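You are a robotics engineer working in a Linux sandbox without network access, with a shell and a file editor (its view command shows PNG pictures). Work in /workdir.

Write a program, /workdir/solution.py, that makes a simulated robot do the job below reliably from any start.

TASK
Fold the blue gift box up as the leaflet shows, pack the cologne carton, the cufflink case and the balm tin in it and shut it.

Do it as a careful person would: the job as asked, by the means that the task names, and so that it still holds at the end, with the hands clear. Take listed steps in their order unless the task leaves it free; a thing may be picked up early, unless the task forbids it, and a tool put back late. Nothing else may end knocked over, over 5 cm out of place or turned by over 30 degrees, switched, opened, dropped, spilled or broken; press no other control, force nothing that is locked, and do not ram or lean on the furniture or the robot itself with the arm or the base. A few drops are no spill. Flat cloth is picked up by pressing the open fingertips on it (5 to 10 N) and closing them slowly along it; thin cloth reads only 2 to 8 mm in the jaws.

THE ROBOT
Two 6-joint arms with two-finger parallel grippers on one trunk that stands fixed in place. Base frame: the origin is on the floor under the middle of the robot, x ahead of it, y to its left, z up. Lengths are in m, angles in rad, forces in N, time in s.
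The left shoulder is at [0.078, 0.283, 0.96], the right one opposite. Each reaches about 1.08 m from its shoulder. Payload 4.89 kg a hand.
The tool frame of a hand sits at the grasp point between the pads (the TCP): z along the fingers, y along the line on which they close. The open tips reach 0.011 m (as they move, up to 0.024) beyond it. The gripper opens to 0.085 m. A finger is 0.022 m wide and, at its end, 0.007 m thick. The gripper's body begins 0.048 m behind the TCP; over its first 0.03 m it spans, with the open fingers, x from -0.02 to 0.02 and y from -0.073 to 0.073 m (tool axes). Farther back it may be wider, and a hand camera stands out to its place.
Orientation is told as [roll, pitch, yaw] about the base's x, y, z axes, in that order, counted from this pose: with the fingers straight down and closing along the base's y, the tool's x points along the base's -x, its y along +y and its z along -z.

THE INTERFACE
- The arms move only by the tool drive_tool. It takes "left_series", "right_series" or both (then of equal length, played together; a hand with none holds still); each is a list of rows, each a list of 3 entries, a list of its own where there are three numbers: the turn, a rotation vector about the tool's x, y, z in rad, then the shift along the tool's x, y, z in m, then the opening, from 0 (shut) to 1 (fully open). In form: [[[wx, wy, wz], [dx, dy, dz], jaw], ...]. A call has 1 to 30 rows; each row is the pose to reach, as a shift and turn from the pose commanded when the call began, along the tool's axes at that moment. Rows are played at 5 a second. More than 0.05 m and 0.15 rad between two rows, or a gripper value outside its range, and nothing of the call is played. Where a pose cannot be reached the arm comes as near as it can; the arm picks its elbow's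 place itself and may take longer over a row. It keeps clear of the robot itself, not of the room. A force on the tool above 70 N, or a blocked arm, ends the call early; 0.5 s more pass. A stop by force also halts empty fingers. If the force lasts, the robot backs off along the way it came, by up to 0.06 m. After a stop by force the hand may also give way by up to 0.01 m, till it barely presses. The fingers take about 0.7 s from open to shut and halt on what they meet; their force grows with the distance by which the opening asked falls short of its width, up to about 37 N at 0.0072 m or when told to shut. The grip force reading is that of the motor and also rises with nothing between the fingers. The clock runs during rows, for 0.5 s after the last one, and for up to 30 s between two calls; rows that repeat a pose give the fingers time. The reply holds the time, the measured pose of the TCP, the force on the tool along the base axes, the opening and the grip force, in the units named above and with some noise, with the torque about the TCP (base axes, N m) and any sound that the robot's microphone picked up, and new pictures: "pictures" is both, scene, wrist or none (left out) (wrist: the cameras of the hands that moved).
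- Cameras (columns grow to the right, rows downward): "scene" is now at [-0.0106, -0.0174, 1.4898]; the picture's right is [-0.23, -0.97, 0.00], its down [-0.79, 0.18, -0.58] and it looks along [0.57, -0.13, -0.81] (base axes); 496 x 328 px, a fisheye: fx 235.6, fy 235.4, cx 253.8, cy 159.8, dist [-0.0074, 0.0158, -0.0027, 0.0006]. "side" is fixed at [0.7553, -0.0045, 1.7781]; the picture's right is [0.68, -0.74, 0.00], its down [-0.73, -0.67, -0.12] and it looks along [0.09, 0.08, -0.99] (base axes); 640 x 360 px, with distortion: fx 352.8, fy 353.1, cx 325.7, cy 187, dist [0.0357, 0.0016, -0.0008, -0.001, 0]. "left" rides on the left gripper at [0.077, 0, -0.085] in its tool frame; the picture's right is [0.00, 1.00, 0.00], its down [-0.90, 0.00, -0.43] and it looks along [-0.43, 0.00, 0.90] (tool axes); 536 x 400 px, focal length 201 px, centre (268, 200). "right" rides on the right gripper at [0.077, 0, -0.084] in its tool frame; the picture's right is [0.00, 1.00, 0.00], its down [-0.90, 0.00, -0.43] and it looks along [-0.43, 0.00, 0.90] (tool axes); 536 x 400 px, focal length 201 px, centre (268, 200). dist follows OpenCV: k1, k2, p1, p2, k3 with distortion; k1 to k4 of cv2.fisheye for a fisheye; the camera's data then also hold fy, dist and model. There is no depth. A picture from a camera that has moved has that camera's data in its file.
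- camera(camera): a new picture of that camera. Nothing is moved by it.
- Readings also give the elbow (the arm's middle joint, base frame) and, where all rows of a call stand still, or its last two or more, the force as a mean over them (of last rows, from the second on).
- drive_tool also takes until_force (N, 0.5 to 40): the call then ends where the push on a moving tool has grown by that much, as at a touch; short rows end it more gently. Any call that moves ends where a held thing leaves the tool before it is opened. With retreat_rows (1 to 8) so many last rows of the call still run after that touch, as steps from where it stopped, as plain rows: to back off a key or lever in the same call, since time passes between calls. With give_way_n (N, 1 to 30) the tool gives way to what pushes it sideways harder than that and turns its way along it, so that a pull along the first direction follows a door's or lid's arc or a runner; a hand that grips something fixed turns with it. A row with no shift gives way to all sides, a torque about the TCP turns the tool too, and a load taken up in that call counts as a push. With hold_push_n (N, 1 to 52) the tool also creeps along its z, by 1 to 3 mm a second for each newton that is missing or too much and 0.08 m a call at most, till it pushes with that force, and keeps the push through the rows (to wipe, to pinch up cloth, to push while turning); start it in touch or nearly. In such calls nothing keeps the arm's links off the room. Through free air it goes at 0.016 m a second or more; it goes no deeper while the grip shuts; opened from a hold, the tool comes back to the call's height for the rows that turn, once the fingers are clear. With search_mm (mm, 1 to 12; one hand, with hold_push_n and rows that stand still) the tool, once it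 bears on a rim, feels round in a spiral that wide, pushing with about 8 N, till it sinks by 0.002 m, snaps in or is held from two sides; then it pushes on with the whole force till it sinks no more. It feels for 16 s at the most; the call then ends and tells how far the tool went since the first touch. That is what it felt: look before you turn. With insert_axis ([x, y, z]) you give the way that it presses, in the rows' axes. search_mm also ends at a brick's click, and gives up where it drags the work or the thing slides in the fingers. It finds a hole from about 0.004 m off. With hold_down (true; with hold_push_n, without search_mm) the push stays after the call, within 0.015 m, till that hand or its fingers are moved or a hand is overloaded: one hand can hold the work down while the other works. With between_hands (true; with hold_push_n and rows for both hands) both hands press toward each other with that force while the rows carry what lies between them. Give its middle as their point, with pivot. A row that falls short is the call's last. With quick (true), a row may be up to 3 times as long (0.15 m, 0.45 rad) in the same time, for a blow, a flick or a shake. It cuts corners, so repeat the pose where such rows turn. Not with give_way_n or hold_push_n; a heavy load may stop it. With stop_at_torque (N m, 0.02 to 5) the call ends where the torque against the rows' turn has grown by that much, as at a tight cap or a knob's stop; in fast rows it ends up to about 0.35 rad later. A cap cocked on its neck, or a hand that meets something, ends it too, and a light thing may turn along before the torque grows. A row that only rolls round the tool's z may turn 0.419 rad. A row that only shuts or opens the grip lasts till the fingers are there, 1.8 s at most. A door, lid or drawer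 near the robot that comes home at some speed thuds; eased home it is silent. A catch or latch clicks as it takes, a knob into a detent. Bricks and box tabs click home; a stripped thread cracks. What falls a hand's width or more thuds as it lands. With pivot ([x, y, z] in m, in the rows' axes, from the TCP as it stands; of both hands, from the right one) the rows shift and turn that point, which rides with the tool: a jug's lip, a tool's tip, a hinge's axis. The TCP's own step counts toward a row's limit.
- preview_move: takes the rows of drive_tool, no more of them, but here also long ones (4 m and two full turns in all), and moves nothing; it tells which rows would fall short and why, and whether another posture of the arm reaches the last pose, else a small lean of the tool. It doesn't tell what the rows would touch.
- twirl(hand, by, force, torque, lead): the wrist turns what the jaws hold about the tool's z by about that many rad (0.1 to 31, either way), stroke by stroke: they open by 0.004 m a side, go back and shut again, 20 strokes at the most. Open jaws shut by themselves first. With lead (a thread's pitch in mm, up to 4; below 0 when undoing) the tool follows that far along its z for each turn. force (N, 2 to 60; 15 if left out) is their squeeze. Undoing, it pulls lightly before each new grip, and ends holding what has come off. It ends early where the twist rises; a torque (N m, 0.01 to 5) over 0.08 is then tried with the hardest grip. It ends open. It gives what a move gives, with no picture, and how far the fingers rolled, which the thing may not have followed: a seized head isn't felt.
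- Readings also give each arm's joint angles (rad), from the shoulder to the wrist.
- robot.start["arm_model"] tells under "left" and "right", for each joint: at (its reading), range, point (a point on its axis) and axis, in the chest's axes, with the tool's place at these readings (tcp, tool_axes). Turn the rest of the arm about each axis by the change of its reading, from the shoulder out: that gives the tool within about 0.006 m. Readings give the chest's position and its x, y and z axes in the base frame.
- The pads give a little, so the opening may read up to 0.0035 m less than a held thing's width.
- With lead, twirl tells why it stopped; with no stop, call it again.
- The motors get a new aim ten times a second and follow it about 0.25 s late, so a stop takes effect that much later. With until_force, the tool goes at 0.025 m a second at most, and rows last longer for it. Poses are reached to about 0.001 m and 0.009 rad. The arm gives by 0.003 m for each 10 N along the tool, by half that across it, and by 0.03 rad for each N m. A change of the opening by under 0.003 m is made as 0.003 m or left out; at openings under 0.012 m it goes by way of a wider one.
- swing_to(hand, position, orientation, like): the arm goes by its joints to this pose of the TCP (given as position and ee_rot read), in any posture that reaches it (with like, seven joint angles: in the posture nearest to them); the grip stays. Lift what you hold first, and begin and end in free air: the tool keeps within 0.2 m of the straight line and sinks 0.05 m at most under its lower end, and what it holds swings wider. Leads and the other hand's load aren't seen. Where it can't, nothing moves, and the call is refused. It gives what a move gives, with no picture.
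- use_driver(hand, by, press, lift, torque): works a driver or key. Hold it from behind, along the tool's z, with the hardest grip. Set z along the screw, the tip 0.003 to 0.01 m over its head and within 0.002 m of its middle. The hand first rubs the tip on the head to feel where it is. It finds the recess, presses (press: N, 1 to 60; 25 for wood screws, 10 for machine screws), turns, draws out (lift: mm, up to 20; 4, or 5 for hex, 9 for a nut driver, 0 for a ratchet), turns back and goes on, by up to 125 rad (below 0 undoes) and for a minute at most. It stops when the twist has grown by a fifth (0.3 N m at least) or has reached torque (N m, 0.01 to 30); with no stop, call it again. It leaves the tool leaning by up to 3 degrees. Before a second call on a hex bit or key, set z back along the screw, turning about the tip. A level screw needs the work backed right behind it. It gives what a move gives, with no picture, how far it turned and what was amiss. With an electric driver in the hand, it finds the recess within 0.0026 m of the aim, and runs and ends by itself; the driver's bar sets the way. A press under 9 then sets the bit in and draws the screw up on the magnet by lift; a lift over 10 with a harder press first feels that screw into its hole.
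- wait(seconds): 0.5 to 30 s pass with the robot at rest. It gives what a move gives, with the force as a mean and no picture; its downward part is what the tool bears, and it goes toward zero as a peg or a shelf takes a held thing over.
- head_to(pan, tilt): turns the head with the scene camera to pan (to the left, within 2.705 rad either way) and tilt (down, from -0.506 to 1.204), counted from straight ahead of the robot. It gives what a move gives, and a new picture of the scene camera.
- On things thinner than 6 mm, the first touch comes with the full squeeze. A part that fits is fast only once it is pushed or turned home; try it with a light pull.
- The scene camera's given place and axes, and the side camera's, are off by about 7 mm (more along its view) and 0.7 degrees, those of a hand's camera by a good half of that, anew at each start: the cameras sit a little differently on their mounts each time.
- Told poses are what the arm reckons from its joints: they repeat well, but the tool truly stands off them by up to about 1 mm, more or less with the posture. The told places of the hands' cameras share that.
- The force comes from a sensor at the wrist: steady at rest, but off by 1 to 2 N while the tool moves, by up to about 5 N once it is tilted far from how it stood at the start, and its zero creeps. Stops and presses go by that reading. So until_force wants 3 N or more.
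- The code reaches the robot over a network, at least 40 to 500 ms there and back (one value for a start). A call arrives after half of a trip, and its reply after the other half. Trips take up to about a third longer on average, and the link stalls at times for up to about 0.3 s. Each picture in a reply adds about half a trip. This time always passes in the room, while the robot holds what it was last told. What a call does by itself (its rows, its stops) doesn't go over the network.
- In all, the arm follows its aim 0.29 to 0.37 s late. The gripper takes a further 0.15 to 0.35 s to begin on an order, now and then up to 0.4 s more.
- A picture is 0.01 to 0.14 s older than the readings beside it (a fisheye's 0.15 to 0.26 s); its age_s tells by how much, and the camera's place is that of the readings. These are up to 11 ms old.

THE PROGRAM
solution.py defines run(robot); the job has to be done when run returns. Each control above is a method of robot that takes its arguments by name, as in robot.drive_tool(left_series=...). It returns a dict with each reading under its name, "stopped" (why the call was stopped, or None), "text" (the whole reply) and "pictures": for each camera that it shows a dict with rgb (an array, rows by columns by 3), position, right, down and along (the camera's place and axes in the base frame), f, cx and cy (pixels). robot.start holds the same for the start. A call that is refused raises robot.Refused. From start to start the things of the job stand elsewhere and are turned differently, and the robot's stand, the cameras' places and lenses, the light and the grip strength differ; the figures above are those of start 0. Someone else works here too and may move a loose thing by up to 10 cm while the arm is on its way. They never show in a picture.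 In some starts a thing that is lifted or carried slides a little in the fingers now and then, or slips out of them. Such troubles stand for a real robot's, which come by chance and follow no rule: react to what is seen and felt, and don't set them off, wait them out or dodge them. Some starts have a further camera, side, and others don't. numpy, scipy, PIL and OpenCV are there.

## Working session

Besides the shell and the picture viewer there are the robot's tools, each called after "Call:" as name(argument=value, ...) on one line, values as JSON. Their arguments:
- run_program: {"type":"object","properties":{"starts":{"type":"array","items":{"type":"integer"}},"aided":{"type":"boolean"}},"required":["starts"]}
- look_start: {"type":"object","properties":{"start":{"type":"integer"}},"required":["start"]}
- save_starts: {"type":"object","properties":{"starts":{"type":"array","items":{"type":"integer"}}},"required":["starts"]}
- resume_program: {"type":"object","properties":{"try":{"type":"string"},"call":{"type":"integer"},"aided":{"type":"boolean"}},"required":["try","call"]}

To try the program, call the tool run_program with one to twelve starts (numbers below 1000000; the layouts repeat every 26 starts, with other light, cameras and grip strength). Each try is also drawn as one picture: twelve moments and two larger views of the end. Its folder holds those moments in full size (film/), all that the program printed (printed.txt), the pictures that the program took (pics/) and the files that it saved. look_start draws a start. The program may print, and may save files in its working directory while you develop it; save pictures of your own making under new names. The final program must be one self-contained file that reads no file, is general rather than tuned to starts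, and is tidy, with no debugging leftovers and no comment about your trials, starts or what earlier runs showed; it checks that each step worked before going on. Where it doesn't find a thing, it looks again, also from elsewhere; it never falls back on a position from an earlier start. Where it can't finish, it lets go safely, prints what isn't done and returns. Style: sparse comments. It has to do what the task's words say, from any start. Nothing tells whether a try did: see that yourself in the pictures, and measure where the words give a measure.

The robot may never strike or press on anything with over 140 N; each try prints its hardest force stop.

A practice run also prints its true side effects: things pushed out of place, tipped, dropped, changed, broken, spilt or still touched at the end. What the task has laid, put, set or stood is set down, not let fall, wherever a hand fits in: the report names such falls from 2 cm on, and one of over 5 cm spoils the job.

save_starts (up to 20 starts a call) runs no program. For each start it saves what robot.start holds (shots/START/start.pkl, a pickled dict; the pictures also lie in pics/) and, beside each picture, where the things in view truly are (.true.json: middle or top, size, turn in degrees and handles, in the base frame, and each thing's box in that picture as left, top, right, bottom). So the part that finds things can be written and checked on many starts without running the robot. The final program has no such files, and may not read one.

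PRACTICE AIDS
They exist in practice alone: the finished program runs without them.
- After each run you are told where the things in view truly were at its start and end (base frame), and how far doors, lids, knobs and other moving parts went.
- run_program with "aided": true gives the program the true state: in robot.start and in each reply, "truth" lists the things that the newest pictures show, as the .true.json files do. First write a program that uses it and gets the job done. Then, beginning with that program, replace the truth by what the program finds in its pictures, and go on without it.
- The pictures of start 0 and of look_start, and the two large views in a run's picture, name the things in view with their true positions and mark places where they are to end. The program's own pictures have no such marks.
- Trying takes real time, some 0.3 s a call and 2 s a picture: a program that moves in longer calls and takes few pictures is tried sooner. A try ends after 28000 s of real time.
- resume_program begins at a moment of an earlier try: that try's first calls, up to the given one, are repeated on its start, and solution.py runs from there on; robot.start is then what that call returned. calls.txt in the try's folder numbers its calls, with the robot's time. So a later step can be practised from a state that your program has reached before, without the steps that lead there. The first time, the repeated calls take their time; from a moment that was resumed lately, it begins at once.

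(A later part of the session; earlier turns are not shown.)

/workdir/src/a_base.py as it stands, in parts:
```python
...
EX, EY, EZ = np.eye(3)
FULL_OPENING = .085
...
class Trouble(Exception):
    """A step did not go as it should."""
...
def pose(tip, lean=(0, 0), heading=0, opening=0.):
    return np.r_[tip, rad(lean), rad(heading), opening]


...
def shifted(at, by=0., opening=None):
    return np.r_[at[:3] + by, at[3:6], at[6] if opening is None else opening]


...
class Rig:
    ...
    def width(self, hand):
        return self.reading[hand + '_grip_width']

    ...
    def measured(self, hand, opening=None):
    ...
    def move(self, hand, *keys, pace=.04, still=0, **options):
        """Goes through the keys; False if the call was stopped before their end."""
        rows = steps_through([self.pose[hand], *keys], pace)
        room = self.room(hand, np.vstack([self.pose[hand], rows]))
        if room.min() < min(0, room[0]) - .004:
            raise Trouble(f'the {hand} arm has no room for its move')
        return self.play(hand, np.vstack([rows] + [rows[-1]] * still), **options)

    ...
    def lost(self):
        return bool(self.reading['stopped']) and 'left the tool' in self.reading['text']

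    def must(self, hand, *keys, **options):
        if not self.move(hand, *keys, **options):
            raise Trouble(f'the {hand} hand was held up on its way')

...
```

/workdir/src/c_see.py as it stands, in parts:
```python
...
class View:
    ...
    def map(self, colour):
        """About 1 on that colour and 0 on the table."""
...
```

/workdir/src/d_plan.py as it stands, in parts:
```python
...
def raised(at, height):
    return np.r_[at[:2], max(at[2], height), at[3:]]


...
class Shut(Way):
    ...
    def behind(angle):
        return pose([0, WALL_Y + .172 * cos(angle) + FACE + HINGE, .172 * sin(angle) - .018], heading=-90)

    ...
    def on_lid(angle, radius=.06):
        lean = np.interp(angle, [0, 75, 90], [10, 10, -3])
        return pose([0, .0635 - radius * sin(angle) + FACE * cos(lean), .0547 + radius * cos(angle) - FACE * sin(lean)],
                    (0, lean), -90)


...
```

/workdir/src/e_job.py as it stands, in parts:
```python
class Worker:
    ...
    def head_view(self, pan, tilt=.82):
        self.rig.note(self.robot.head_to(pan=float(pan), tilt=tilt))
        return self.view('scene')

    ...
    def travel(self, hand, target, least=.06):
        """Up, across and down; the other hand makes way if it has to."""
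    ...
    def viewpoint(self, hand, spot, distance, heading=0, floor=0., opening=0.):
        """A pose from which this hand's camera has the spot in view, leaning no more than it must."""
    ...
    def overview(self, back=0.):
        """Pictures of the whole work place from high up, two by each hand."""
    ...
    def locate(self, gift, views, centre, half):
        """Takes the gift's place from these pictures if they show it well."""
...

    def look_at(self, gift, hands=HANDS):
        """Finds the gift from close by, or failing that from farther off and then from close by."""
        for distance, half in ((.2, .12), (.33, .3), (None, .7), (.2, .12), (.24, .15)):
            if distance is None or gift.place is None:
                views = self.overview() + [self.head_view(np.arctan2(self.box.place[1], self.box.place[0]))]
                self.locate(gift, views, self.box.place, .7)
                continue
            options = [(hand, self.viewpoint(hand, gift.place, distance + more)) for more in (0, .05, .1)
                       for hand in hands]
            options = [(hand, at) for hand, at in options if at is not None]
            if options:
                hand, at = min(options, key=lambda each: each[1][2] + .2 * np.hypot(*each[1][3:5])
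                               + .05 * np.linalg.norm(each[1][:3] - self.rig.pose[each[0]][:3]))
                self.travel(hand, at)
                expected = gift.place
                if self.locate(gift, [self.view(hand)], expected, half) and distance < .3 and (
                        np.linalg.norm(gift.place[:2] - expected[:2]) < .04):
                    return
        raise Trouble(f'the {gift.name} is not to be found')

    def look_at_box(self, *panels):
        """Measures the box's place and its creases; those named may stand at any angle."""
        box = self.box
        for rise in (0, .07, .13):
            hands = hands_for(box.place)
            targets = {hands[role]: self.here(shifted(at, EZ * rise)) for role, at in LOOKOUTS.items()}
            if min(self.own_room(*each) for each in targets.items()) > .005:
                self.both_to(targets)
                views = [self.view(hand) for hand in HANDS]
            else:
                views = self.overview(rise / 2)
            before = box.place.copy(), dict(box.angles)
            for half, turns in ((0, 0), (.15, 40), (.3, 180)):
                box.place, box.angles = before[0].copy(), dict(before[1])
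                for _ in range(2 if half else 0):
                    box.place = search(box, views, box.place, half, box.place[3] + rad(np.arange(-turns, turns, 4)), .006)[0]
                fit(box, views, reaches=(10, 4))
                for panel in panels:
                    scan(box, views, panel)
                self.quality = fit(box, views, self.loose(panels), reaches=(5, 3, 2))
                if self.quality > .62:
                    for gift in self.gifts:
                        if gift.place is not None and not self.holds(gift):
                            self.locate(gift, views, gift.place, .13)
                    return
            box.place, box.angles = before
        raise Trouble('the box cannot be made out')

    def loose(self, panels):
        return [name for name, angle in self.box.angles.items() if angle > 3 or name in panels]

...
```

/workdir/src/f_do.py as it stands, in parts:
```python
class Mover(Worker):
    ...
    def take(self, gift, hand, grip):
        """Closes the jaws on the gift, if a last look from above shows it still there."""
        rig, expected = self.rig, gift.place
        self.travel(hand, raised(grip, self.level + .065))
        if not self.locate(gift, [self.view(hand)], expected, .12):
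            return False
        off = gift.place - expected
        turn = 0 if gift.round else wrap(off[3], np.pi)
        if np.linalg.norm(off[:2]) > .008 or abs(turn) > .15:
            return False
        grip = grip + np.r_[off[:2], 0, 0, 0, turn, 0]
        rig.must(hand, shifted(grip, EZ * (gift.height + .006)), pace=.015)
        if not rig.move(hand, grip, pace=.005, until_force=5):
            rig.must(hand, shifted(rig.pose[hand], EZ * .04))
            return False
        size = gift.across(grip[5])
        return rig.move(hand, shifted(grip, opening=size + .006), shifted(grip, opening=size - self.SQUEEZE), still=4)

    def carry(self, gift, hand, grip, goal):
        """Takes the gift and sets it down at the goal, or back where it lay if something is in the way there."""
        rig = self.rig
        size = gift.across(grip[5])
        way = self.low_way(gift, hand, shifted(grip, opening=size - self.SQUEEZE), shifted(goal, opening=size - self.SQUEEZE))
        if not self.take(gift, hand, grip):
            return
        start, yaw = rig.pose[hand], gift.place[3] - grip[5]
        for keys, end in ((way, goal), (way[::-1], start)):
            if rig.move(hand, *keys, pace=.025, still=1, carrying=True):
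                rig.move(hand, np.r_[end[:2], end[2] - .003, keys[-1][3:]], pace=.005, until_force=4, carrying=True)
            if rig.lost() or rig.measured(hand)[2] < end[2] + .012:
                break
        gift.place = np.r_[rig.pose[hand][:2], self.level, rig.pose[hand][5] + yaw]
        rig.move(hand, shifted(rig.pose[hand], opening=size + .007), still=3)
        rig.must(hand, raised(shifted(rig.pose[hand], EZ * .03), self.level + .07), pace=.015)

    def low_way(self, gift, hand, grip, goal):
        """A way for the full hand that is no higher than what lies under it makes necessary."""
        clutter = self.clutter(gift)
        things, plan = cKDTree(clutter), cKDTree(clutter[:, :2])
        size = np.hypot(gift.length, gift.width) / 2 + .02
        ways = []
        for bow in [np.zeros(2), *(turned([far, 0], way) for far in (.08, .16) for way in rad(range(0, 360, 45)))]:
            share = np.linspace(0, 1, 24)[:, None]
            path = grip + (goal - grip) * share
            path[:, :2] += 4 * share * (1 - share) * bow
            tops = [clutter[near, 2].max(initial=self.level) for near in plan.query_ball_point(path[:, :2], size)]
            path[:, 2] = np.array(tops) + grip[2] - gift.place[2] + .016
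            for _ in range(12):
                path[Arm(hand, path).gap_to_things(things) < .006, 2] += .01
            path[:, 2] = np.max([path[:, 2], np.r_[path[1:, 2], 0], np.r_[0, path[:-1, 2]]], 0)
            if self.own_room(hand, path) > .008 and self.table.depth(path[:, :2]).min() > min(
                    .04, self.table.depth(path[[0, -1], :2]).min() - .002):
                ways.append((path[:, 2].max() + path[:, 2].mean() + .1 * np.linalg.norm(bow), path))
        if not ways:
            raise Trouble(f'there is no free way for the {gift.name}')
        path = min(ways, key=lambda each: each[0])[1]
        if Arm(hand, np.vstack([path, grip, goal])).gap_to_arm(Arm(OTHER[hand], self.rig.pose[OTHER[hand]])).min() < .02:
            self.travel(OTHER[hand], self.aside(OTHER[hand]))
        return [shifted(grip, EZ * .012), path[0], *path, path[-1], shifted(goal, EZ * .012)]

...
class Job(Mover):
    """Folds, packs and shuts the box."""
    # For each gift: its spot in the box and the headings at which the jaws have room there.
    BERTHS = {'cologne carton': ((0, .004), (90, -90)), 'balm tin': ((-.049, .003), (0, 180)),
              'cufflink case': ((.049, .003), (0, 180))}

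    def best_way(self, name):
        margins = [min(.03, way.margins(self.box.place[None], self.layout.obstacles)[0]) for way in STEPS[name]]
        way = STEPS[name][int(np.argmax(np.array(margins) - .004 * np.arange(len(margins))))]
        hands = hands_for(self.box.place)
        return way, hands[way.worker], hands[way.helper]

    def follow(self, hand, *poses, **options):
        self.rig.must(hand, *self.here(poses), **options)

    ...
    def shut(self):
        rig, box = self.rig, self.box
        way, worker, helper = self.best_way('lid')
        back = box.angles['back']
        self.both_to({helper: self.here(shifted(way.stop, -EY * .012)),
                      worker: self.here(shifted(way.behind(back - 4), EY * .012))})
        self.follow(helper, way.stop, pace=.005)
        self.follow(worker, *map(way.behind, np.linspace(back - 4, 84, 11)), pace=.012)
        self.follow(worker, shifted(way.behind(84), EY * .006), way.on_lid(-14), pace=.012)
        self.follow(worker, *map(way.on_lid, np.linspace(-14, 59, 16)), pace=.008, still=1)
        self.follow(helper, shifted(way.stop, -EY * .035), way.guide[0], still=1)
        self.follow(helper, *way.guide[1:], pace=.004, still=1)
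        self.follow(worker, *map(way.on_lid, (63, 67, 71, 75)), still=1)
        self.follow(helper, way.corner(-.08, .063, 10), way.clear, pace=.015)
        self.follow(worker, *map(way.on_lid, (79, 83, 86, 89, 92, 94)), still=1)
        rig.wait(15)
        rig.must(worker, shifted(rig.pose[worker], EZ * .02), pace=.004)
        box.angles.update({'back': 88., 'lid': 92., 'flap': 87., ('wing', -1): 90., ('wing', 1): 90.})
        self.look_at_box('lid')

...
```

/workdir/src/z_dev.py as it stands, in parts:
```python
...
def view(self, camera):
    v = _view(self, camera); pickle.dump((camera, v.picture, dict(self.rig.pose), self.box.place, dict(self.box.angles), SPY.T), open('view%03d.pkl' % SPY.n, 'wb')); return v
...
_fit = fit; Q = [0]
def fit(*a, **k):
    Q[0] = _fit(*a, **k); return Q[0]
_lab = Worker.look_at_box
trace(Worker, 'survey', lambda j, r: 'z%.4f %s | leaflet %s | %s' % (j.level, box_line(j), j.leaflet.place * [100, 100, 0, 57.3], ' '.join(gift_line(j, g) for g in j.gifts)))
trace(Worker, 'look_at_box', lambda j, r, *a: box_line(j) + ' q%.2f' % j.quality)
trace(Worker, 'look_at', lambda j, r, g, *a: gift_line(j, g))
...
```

View /workdir/v/a.png

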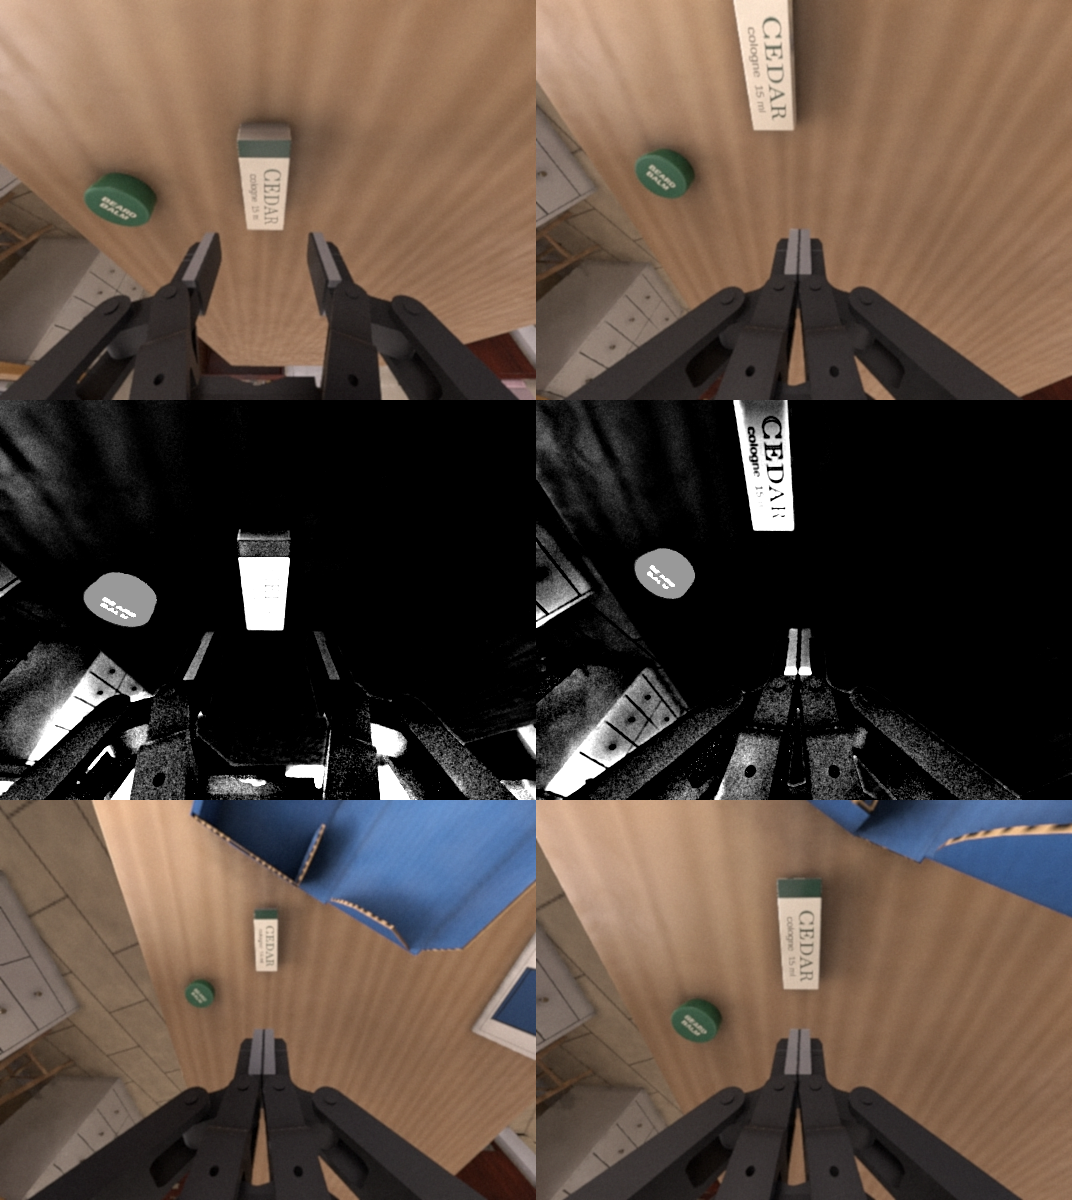

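```bash
cd /workdir && python3 - <<'E'
p='src/e_job.py'; s=open(p).read()
a=s.index("    def look_at(self, gift, hands=HANDS):"); b=s.index("    def look_at_box(self")
s=s[:a]+'''    def look_at(self, gift):
        """Finds the gift from close by, or failing that from farther off and then from close by."""
        misses = 0 if gift.place is not None else 2
        for _ in range(8):
            expected = gift.place
            if misses % 3 == 2:
                views = self.overview(.02 * (misses - 2))
                views.append(self.head_view(np.arctan2(self.box.place[1], self.box.place[0])))
                found = self.locate(gift, views, self.box.place, .7)
            else:
                distance, half = ((.2 + .01 * misses, .12), (.33, .3))[misses % 3]
                found = self.locate(gift, self.close_views(expected, distance), expected, half)
                if found and distance < .3 and np.linalg.norm(gift.place[:2] - expected[:2]) < .04:
                    return
            misses += 3 - misses % 3 if found else 1 if gift.place is not None else 3
        raise Trouble(f'the {gift.name} is not to be found')

    def close_views(self, spot, distance):
        options = [(hand, self.viewpoint(hand, spot, distance + more)) for more in (0, .05, .1) for hand in HANDS]
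        options = [(hand, at) for hand, at in options if at is not None]
        if not options:
            return []
        hand, at = min(options, key=lambda each: each[1][2] + .2 * np.hypot(*each[1][3:5])
                       + .05 * np.linalg.norm(each[1][:3] - self.rig.pose[each[0]][:3]))
        self.travel(hand, at)
        return [self.view(hand)]

'''+s[b:]
s=s.replace('''                self.quality = fit(box, views, self.loose(panels), reaches=(5, 3, 2))
                if self.quality > .62:''','''                if fit(box, views, self.loose(panels), reaches=(5, 3, 2)) > .72:''')
open(p,'w').write(s)

p='src/z_dev.py'; s=open(p).read()
s=s.replace('''    Q[0] = _fit(*a, **k); return Q[0]''','''    q = _fit(*a, **k)
    if a[0].name == 'box': Q[0] = q
    return q''').replace("j.quality","Q[0]")
open(p,'w').write(s)

p='src/d_plan.py'; s=open(p).read()
s=s.replace("lean = np.interp(angle, [0, 75, 90], [10, 10, -3])","lean = np.interp(angle, [0, 10, 75, 90], [18, 10, 10, -3])")
open(p,'w').write(s)

p='src/f_do.py'; s=open(p).read()
s=s.replace('''        self.follow(worker, *map(way.behind, np.linspace(back - 4, 84, 11)), pace=.012)
        self.follow(worker, shifted(way.behind(84), EY * .006), way.on_lid(-14), pace=.012)
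        self.follow(worker, *map(way.on_lid, np.linspace(-14, 59, 16)), pace=.008, still=1)
''','''        self.follow(worker, *map(way.behind, np.linspace(back - 4, 90, 12)), pace=.012)
        self.follow(worker, way.on_lid(-2, .1), way.on_lid(-3), pace=.008, still=1)
        self.follow(worker, *map(way.on_lid, np.linspace(0, 59, 13)), pace=.008, still=1)
''')
s=s.replace('''        return rig.move(hand, shifted(grip, opening=size + .006), shifted(grip, opening=size - self.SQUEEZE), still=4)
''','''        for opening in (size + .006, size - self.SQUEEZE):
            rig.move(hand, shifted(grip, opening=opening), still=3)
        if rig.width(hand) > size - .7 * self.SQUEEZE:
            return True
        self.let_go(hand, size + .012)
        return False

    def let_go(self, hand, opening):
        self.rig.move(hand, shifted(self.rig.pose[hand], opening=min(opening, FULL_OPENING)), still=3)
        self.rig.must(hand, raised(shifted(self.rig.pose[hand], EZ * .03), self.level + .07), pace=.015)
''')
old=s[s.index("        start, yaw = rig.pose[hand], gift.place[3] - grip[5]"):s.index("    def low_way(")]
new='''        start, yaw = rig.pose[hand], gift.place[3] - grip[5]
        for keys, end in ((way, goal), (way[::-1], start)):
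            if rig.move(hand, *keys, pace=.025, still=1, carrying=True):
                rig.move(hand, np.r_[end[:2], end[2] - .003, keys[-1][3:]], pace=.005, until_force=4, carrying=True)
            if rig.lost() or rig.measured(hand)[2] < end[2] + .012:
                break
        gift.place = np.r_[rig.pose[hand][:2], self.level, rig.pose[hand][5] + yaw]
        self.let_go(hand, size + .007)

'''
s=s.replace(old,new)
s=s.replace("return [shifted(grip, EZ * .012), path[0], *path, path[-1], shifted(goal, EZ * .012)]","return [path[0], path[0], *path, path[-1]]")
s=s.replace("'cologne carton': ((0, .004)","'cologne carton': ((0, .0025)")
open(p,'w').write(s)
E
cat dev/plan.py; cat dev/t5.py | head -40
```

```text
exec(open('/workdir/dev/fake.py').read().split("if __name__")[0])
def top(j,s):
    im=np.full((330,330,3),255,'u1'); px=lambda p:(int((.66-p[1])/.004),int((1.4-p[0])/.004))
    L=j.table.limits; cv2.fillPoly(im,[np.array([px(p) for p in points_at(j.table.place,np.array(rectangle(*L[0],*L[1])))])],(230,200,160))
    for q in j.leaflet.cloud(spacing=.03): cv2.circle(im,px(q),0,(255,0,255))
    for t,c in zip([j.box]+j.gifts,[(0,0,255),(90,90,90),(0,140,0),(255,0,0)]):
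        for q in t.prisms(): cv2.polylines(im,[np.array([px(k) for k in q[0]])],True,c)
    for h in HANDS: cv2.circle(im,px([.06,.42*OUTWARD[h]]),int(.91/.004),(150,150,150))
    for r in getattr(j,'R',[])[-1:]:
        for q in j.box.prisms(r): cv2.polylines(im,[np.array([px(k) for k in q[0]])],True,(0,200,255))
    cv2.putText(im,str(s),(5,20),0,.7,(255,0,0),2); return im
_r=Layout.route
def route(s,*a):
    global RR; RR=_r(s,*a); return RR
Layout.route=route
ims=[]
for a in sys.argv[1:]:
    RR=[]; j=dry(int(a)%26,int(a)//26); j.R=RR; ims.append(top(j,a))
show([ims[i:i+3] for i in range(0,len(ims),3)])
exec(open('/workdir/dev/ld.py').read())
rooms=pickle.load(open('/workdir/dev/rooms.pkl','rb')); ims=[]
def world(s):
    P,L,tb=rooms[s]; T=truth(s); b=Box(); b.place=P.copy(); l=Leaflet(); l.place=L; tab=Table.__new__(Table); tab.__dict__.update(tb)
    if s==7: l.place=np.array([.90,.27,.74,rad(-41)])
    G=[Gift('cologne carton','cream',(.088,.032,.023),(0,1,0)),Gift('cufflink case','red',(.05,.04,.022)),Gift('balm tin','green',(.049,.049,.02),round_=True)]
    for g in G: g.place=np.r_[T[g.name]['centre'][:2],.74,rad(T[g.name]['yaw'])]
    return b,l,tab,G
if __name__=='__main__':
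  for s in range(26):
    b,l,tab,G=world(s); lay=Layout(tab,l,b); t=time.time(); m0=lay.margins(b.place[None],list(STEPS),-1)[0]
    p=lay.best_place(list(STEPS),G); m=lay.margins(p[None],list(STEPS))[0]
    try: R=lay.route(p,G)
    except Trouble: R=p[None]; print('NO ROUTE')
    blk=[g.name[1] for g in G if lay.in_the_way(g,R,lay.footprint([])).any() or lay.in_the_way(g,p[None],lay.footprint(STEPS))[0]]
    print(s,int(m0*1e3),int(m*1e3),(p*[100,100,0,57.3]).astype(int)[[0,1,3]],'turn',int(np.degrees(wrap(p[3]-b.place[3]))),blk,round(time.time()-t))
    v=View(Camera(),start(s)['pictures']['scene'],{h:pose([.4,.4*OUTWARD[h],1.1]) for h in HANDS})
    Gd=grid_about(np.array([.7,0,.74]),.6,.005)[::-1,::-1].transpose(1,0,2); im=cv2.remap(v.picture['rgb'],v.project(Gd).astype('f'),None,1)
    px=lambda p:(int((.6-p[1])/.005),int((1.3-p[0])/.005))
    for q in l.cloud(spacing=.04): cv2.circle(im,px(q),0,(255,0,255))
    for q in b.prisms(p): cv2.polylines(im,[np.array([px(k) for k in q[0]])],True,(255,255,0))
    cv2.putText(im,str(s),(5,20),0,.7,(255,0,0),2); ims.append(im)
  show([ims[i:i+7] for i in range(0,26,7)])
```

```bash
cd /workdir; ls; ls src dev; wc -l src/*.py
```

```text
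__pycache__
dev
pics
runs
shots
solution.py
src
start0
v
dev:
a.py
blank.pkl
core.py
data.py
dry
e1.py
e2.py
fake.py
kin.py
ld.py
lg
m.py
mk.sh
plan.py
prev.pkl
r.py
raw
rooms.pkl
rs
sheet.py
t1.py
t10.py
t11.py
t2.py
t3.py
t4.py
t5.py
t9.py
x.py
x_aided_all.py

src:
a_base.py
b_box.py
c_see.py
d_plan.py
e_job.py
f_do.py
m.py
mk
r.py
t_survey.py
z_dev.py
   259 src/a_base.py
   159 src/b_box.py
   286 src/c_see.py
   308 src/d_plan.py
   246 src/e_job.py
   405 src/f_do.py
     2 src/m.py
     4 src/r.py
    28 src/t_survey.py
    98 src/z_dev.py
  1795 total
```

```bash
cd /workdir; cat src/a_base.py src/b_box.py
```

```text
"""Folds the blue gift box as its leaflet shows, packs the three gifts and shuts the lid."""
import itertools

import cv2
import numpy as np
from scipy.optimize import least_squares, minimize
from scipy.spatial import cKDTree
from scipy.spatial.transform import Rotation

LEFT, RIGHT = HANDS = ('left', 'right')
OTHER = {LEFT: RIGHT, RIGHT: LEFT}
OUTWARD = {LEFT: 1, RIGHT: -1}
EX, EY, EZ = np.eye(3)
FULL_OPENING = .085
rad = np.radians


class Trouble(Exception):
    """A step did not go as it should."""


def rot(vector):
    return Rotation.from_rotvec(vector).as_matrix()


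def unit(v):
    return v / np.maximum(np.linalg.norm(v, axis=-1, keepdims=True), 1e-9)


def sin(degrees):
    return np.sin(rad(degrees))


def cos(degrees):
    return np.cos(rad(degrees))


def wrap(angle, period=2 * np.pi):
    return (angle + period / 2) % period - period / 2


def turned(xy, angle):
    x, y = np.moveaxis(np.asarray(xy, float), -1, 0)
    return np.stack([x * np.cos(angle) - y * np.sin(angle), x * np.sin(angle) + y * np.cos(angle)], -1)


# A place is [x, y, z, yaw]: a level frame, such as that of the box.
# A pose is [fingertip x, y, z, lean toward x, lean toward y, heading, opening].
# At heading 0 the hand's camera is on the -x side and the jaws close along y.

def pose(tip, lean=(0, 0), heading=0, opening=0.):
    return np.r_[tip, rad(lean), rad(heading), opening]


def points_at(place, points):
    points = np.asarray(points, float)
    return np.concatenate([turned(points[..., :2], place[3]), points[..., 2:]], -1) + place[:points.shape[-1]]


def points_in(place, points):
    points = np.asarray(points, float) - place[:np.shape(points)[-1]]
    return np.concatenate([turned(points[..., :2], -place[3]), points[..., 2:]], -1)


def poses_at(place, poses):
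    poses = np.array(poses, float)
    poses[..., :3] = points_at(place, poses[..., :3])
    poses[..., 3:5] = turned(poses[..., 3:5], place[3])
    poses[..., 5] += place[3]
    return poses


def shifted(at, by=0., opening=None):
    return np.r_[at[:3] + by, at[3:6], at[6] if opening is None else opening]


def tool_axes(poses):
    zero = np.zeros_like(poses[..., 0])
    tilt = rot(np.stack([-poses[..., 4], poses[..., 3], zero], -1))
    return tilt @ rot(np.stack([zero, zero, poses[..., 5]], -1)) * [-1, 1, -1]


def finger_reach(opening):
    return np.interp(opening / FULL_OPENING, [0, .25, .5, .75, 1], [.024, .0235, .0215, .0175, .011])


def tool_frame(poses):
    axes = tool_axes(poses)
    return poses[..., :3] - axes[..., 2] * finger_reach(poses[..., 6])[..., None], axes


def steps_through(keys, pace=.04):
    rows = [np.asarray(keys[0], float)]
    for key in keys[1:]:
        d = key - rows[-1]
        turn = np.linalg.norm(d[3:5]) + abs(d[5])
        count = int(max(1, np.ceil((np.linalg.norm(d[:3]) + .024 * turn) / pace - 1e-6), np.ceil(turn / .14)))
        rows += list(np.linspace(rows[-1], key, count + 1)[1:])
    return np.array(rows[1:])


class Arm:
    """An arm in its elbow-up posture, covered with balls."""
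    UPPER, FORE, OFFSET, WRIST, TOOL = .425, .392, .134, .1, .242
    LINKS = [(.055, 6), (.062, 3), (.042, 8), (.043, 4), (.043, 3), (.043, 2)]
    # x, y, z in the tool frame, radius, share of the opening added to y, share of the fingers' reach added to z
    HAND = np.array(
        [(0, 0, z, .041, 0, 0) for z in (-.085, -.115, -.145, -.18)]
        + [(.081, 0, -.095, .029, 0, 0), (.055, 0, -.12, .02, 0, 0), (-.042, 0, -.12, .02, 0, 0)]
        + [(0, s * y, z, r, s * wide, long) for y, z, r, wide, long in [
            (.047, -.066, .019, .125, 0), (.036, -.068, .017, .275, 1), (.016, -.05, .017, .5, 1),
            (.003, -.028, .011, .5, 1), (.002, -.01, .01, .5, 1)] for s in (-1, 1)])
    RADII = np.r_[np.repeat(*zip(*LINKS)), HAND[:, 3]]

    def __init__(self, hand, poses):
        poses = np.atleast_2d(poses)
        tcp, axes = tool_frame(poses)
        along = axes[..., 2]
        shoulder = np.array([.06, .42 * OUTWARD[hand], .96])
        flange = tcp - along * self.TOOL
        x, y, _ = (flange - shoulder).T
        pan = np.arctan2(y, x) + OUTWARD[hand] * np.arcsin(np.minimum(1, self.OFFSET / np.hypot(x, y)))
        out = np.c_[np.cos(pan), np.sin(pan), 0 * pan]
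        side = np.cross(EZ, out)
        inward = -OUTWARD[hand] * side
        pitch_axis = np.cross(along, side)
        bend = np.linalg.norm(pitch_axis, axis=1)
        pitch_axis = unit(pitch_axis)
        wrist = flange - self.WRIST * pitch_axis
        fore_end = wrist - .127 * inward
        u, v = ((fore_end - shoulder) * out).sum(1), fore_end[:, 2] - shoulder[2]
        span = np.hypot(u, v)
        lift = np.arctan2(v, u) + np.arccos(np.clip(
            (self.UPPER ** 2 + span ** 2 - self.FORE ** 2) / (2 * self.UPPER * span), -1, 1))
        elbow = shoulder + self.UPPER * (out * np.cos(lift)[:, None] + EZ * np.sin(lift)[:, None])
        roll = np.arctan2((np.cross(axes[..., 0], pitch_axis) * along).sum(1), -(axes[..., 0] * pitch_axis).sum(1))
        self.slack = np.min([self.UPPER + self.FORE - .008 - span, span - .25, (bend - .35) * .2,
                             (2.95 - abs(roll)) * .1, (3.2 - abs(poses[:, 5] - pan)) * .1], 0)
        links = [(shoulder + .138 * inward, elbow + .138 * inward), (elbow, elbow + .14 * inward),
                 (elbow, fore_end), (fore_end - .02 * inward, wrist), (wrist - .01 * pitch_axis, flange),
                 (flange - .02 * along, flange + .03 * along)]
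        opening = poses[:, 6, None]
        hand_balls = np.stack([self.HAND[:, 0] + 0 * opening, self.HAND[:, 1] + self.HAND[:, 4] * opening,
                               self.HAND[:, 2] + self.HAND[:, 5] * finger_reach(opening)], -1)
        self.balls = np.concatenate([np.linspace(a, b, n, axis=1) for (a, b), (_, n) in zip(links, self.LINKS)]
                                    + [tcp[:, None] + hand_balls @ axes.transpose(0, 2, 1)], 1)

    def gap_to_arm(self, other):
        a, b = self.balls, other.balls
        square = (a * a).sum(2)[:, :, None] + (b * b).sum(2)[:, None] - 2 * a @ b.transpose(0, 2, 1)
        return (np.sqrt(np.maximum(square, 0)) - self.RADII[:, None] - self.RADII).min((1, 2))

    def gap_to_things(self, things):
        if things is None:
            return np.ones(len(self.balls))
        return (things.query(self.balls, distance_upper_bound=.11)[0] - self.RADII).min(1).clip(max=.048)

    def gap_to_table(self, height):
        return (self.balls[:, :-4, 2] - self.RADII[:-4]).min(1) - height


class Rig:
    """Moves the hands through poses and keeps track of what they were last told."""

    def __init__(self, robot):
        self.robot = robot
        self.reading = robot.start
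        self.pose = {}
        self.obstacles = None
        self.clicks = 0
        for hand in HANDS:
            self.pose[hand] = self.measured(hand, min(FULL_OPENING, self.width(hand)))

    def width(self, hand):
        return self.reading[hand + '_grip_width']

    def force(self, hand):
        return np.array(self.reading.get(hand + '_mean force', self.reading[hand + '_contact_force']))

    def measured(self, hand, opening=None):
        opening = self.pose[hand][6] if opening is None else opening
        turn = Rotation.from_euler('xyz', self.reading[hand + '_ee_rot']).as_matrix()
        up = turn[:, 2]
        lean = unit(up[:2]) * np.arccos(min(1., up[2]))
        level = rot([lean[1], -lean[0], 0]) @ turn
        before = self.pose[hand][5] if hand in self.pose else 0
        heading = before + wrap(np.arctan2(level[1, 0], level[0, 0]) - before)
        return np.r_[self.reading[hand + '_position'] - up * finger_reach(opening), lean, heading, opening]

    def room(self, hand, rows):
        """The least margin of reach, to the other arm and to the obstacles over these poses."""
        arm = Arm(hand, rows)
        other = Arm(OTHER[hand], self.pose[OTHER[hand]])
        return np.min([arm.slack + .01, arm.gap_to_arm(other), arm.gap_to_things(self.obstacles)], 0)

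    def move(self, hand, *keys, pace=.04, still=0, **options):
        """Goes through the keys; False if the call was stopped before their end."""
        rows = steps_through([self.pose[hand], *keys], pace)
        room = self.room(hand, np.vstack([self.pose[hand], rows]))
        if room.min() < min(0, room[0]) - .004:
            raise Trouble(f'the {hand} arm has no room for its move')
        return self.play(hand, np.vstack([rows] + [rows[-1]] * still), **options)

    def play(self, hand, rows, carrying=False, **options):
        while len(rows):
            part, rows = rows[:30], rows[30:]
            here, axes = tool_frame(self.pose[hand])
            tcps, turns = tool_frame(part)
            series = [[turn.tolist(), shift.tolist(), float(np.clip(opening / FULL_OPENING, 0, 1))]
                      for turn, shift, opening in
                      zip(Rotation.from_matrix(axes.T @ turns).as_rotvec(), (tcps - here) @ axes, part[:, 6])]
            self.note(self.robot.drive_tool(**{hand + '_series': series}, **options))
            self.pose[hand] = part[-1].copy()
            now, load = self.measured(hand), np.linalg.norm(self.force(hand))
            off = now - self.pose[hand]
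            if self.reading['stopped']:
                other, held = OTHER[hand], self.pose[OTHER[hand]]
                self.pose = {hand: now, other: self.measured(other)}
                if carrying or not self.lost():
                    return False
                if np.linalg.norm(held[:3] - self.pose[other][:3]) > .002:
                    self.play(other, np.array([held] * 2))
                nearest = np.linalg.norm(part[:, :3] - now[:3], axis=1).argmin()
                rows = np.vstack([steps_through([now, part[nearest]]), part[nearest + 1:], rows])
            elif np.linalg.norm(off[:3]) > .005 + .0008 * load or np.linalg.norm(off[3:6]) > .08:
                self.pose[hand] = now
                return False
        return True

    def lost(self):
        return bool(self.reading['stopped']) and 'left the tool' in self.reading['text']

    def must(self, hand, *keys, **options):
        if not self.move(hand, *keys, **options):
            raise Trouble(f'the {hand} hand was held up on its way')

    def feel(self, hand, way, force, limit, free=None):
        """Creeps that way till the hand pushes with about that force; gives the push that it came to."""
        free = self.force(hand) if free is None else free
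        while True:
            push = (free - self.force(hand)) @ way
            if push > .8 * force or limit < 1e-4:
                return push
            step = min(limit, max(.001, (force - max(push, 0)) * .0003))
            self.must(hand, shifted(self.pose[hand], way * step), still=2)
            limit -= step

    def settle(self, hand):
        """In free air, takes the measured pose for the commanded one if they have drifted apart."""
        off = self.measured(hand) - self.pose[hand]
        if np.linalg.norm(off[:3]) > .0015 or np.linalg.norm(off[3:6]) > .015:
            self.pose[hand] += off

    def wait(self, seconds):
        self.note(self.robot.wait(seconds=seconds))

    def note(self, reading):
        self.reading = reading
        self.clicks += sum(line.count('click') for line in reading['text'].split('\n') if line.startswith('heard'))


CARD = .003
HINGE = CARD / 2
SIDE_X, WALL_Y, EAR_Y, WING_X, LID_Y, FLAP_Y = .0914, .064, .0606, .087, .1171, .2349


def rectangle(x0, x1, y0, y1):
    return [(x0, y0), (x1, y0), (x1, y1), (x0, y1)]


def blank_panels():
    """For each panel: its parent, a point of its crease, its way out from there and its outline, in mm."""
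    panels = {
        'base': (None, (0, 64), (0, -1), rectangle(-91.4, 91.4, -64, 64)),
        'front': ('base', (0, -64), (0, -1), rectangle(-93, 93, -117.2, -64)),
        'top': ('front', (0, -117.2), (0, -1), rectangle(-89, 89, -124, -117.2)),
        'inner': ('top', (0, -124), (0, -1), [(-86, -174.9), (86, -174.9), (88, -124), (-88, -124)]),
        'back': ('base', (0, 64), (0, 1), rectangle(-91.5, 91.5, 64, 117.1)),
        'lid': ('back', (0, 117.1), (0, 1), rectangle(-88, 88, 117.1, 234.9)),
        'flap': ('lid', (0, 234.9), (0, 1), [(-82, 234.9), (82, 234.9), (71, 279.5), (-71, 279.5)])}
    ear = np.array([(95, 60.6), (142.5, 60.6), (142.5, 101), (132.5, 120.6), (95, 120.6)])
    wing = np.array([(87, 124.5), (95, 126), (104, 130.5), (114, 141), (123, 156), (131.8, 173), (131.8, 211),
                     (87, 228)])
    for s in (-1, 1):
        panels['side', s] = ('base', (s * 91.4, 0), (s, 0), rectangle(s * 91.4, s * 144.3, -60.8, 60.8))
        panels['wing', s] = ('lid', (s * 87, 0), (s, 0), wing * [s, 1])
        for end in (-1, 1):
            panels['ear', s, end] = (('side', s), (0, end * 60.6), (0, end), ear * [s, end])
    return panels


def prism(outline, height, corners=8):
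    outline = [np.array(p, float) for p in outline]
    while len(outline) < corners:
        k = np.argmax(np.linalg.norm(np.roll(outline, -1, 0) - outline, axis=1))
        outline.insert(k + 1, (outline[k] + outline[(k + 1) % len(outline)]) / 2)
    return np.array([[(*p, z) for p in outline] for z in (0, height)])


class Thing:
    """Convex prisms at a place. Its paint is what its colour map reads on their bottoms, tops and sides."""
    paint = (1, 1, 1)

    def __init__(self, name, colour, prisms):
        self.name, self.colour, self.own = name, colour, np.array(prisms)
        self.place = None
        self.angles = {}

    def looks(self, which, face):
        return np.array([*self.paint, 0.])[face.clip(max=2)]

    def shape(self, angles):
        return self.own

    def prisms(self, place=None, angles=None):
        return points_at(self.place if place is None else place, self.shape({**self.angles, **(angles or {})}))

    def cloud(self, place=None, angles=None, spacing=.012):
        """Points all over the upper faces and round the lower outlines."""
        points = []
        for low, high in self.prisms(place, angles):
            middle = high.mean(0)
            rings = int(np.linalg.norm(high - middle, axis=1).max() / spacing) + 2
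            for ring in [low] + [middle + (high - middle) * share for share in np.linspace(0, 1, rings)]:
                for a, b in zip(ring, np.roll(ring, -1, 0)):
                    points.append(np.linspace(a, b, int(np.linalg.norm(b - a) / spacing) + 1, endpoint=False))
        return np.vstack(points)


class Box(Thing):
    """Angles are in degrees from flat. That of the base tilts the tray and leaves the back wall where it is."""
    PANELS = blank_panels()

    def __init__(self):
        super().__init__('box', 'blue', [prism(np.array(p[3]) / 1000, CARD) for p in self.PANELS.values()])
        self.angles = dict.fromkeys(self.PANELS, 0.)
        outlines = (self.own[:, 0, :, :2] * 1000).astype(np.float32)
        creased = [[sum(cv2.pointPolygonTest(other, middle, True) > -.5 for other in outlines) > 1
                    for middle in (outline + np.roll(outline, -1, 0)) / 2] for outline in outlines]
        self.paint = np.c_[np.ones((len(outlines), 2)), creased, np.zeros(len(outlines))]

    def looks(self, which, face):
        """Faces and creases are blue, cut edges are not."""
        return self.paint[which, face]

    def shape(self, angles):
        angles = {**angles, 'back': angles['back'] + angles['base']}
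        axes = np.array([(way[1], -way[0], 0) for _, _, way, _ in self.PANELS.values()])
        turns = rot(axes * rad([angles[name] for name in self.PANELS])[:, None])
        frames, prisms = {None: (np.eye(3), np.zeros(3))}, []
        for (name, (parent, crease, _, _)), own, turn in zip(self.PANELS.items(), self.own, turns):
            crease = np.array([crease[0] / 1000, crease[1] / 1000, HINGE])
            above, shift = frames[parent]
            frames[name] = above @ turn, shift + above @ (crease - turn @ crease)
            prisms.append(own @ frames[name][0].T + frames[name][1])
        return np.array(prisms)

    def parts(self, names):
        """Marks these panels and all that hangs on them."""
        marked = {None: False}
        for name, (parent, *_) in self.PANELS.items():
            marked[name] = name in names or marked[parent]
        return np.array([marked[name] for name in self.PANELS])


class Gift(Thing):
    """Lies with its length along its own x."""

    def __init__(self, name, colour, size, paint=(1, 1, 1), round_=False):
        self.round, self.paint = round_, paint
        super().__init__(name, colour, [])
        self.lay(size)

    def lay(self, size):
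        self.size = self.length, self.width, self.height = size
        outline = (turned([self.width / 2, 0], np.arange(16) * np.pi / 8) if self.round
                   else rectangle(-self.length / 2, self.length / 2, -self.width / 2, self.width / 2))
        self.own = prism(outline, self.height, 4)[None]

    def across(self, heading):
        """Its size between jaws that stand at this heading."""
        return self.width if abs(np.cos(heading - self.place[3])) > .7 else self.length

    def lays(self):
        """The sizes and turns that it may be mistaken for: it can also lie on its narrow side."""
        if self.round:
            return [(self.size, 0)]
        return [(self.size, 0), (self.size, np.pi / 2), ((self.length, self.height, self.width), 0)]


class Leaflet(Thing):
    """A sheet that leans back along its own y from its foot at the origin."""
    WIDTH, DEPTH, HEIGHT = .42, .193, .265
    paint = (1, 1, 0)

    def __init__(self):
        sheet = prism(rectangle(-self.WIDTH / 2, self.WIDTH / 2, 0, np.hypot(self.DEPTH, self.HEIGHT)), .001, 4)
        super().__init__('leaflet', 'white', [sheet @ rot(EX * np.arctan2(self.HEIGHT, self.DEPTH)).T])


def cast(prisms, origin, rays):
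    """For each ray: how far it goes, which prism it meets, and on which face: bottom 0, top 1, then the sides."""
    far, which, face = np.full(len(rays), np.inf), np.full(len(rays), -1), np.full(len(rays), -1)
    for index, (low, high) in enumerate(prisms):
        middle = (low + high).mean(0) / 2
        size, distance = np.linalg.norm(high - middle, axis=1).max(), np.linalg.norm(middle - origin)
        near = np.flatnonzero(rays @ (middle - origin) > np.sqrt(max(0, distance ** 2 - size ** 2)) - 1e-3)
        up = unit(high[0] - low[0])
        normals = np.vstack([-up, up, unit(np.cross(np.roll(low, -1, 0) - low, up))])
        anchors = np.vstack([low[0], high[0], low])
        normals *= np.sign(((anchors - middle) * normals).sum(1))[:, None]
        slope = rays[near] @ normals.T + 1e-12
        reach = ((anchors - origin) * normals).sum(1) / slope
        entry = np.where(slope < 0, reach, 0)
        first = entry.max(1)
        hit = (first < np.where(slope > 0, reach, np.inf).min(1)) & (first < far[near])
        far[near[hit]], which[near[hit]], face[near[hit]] = first[hit], index, entry[hit].argmax(1)
    return far, which, face
```

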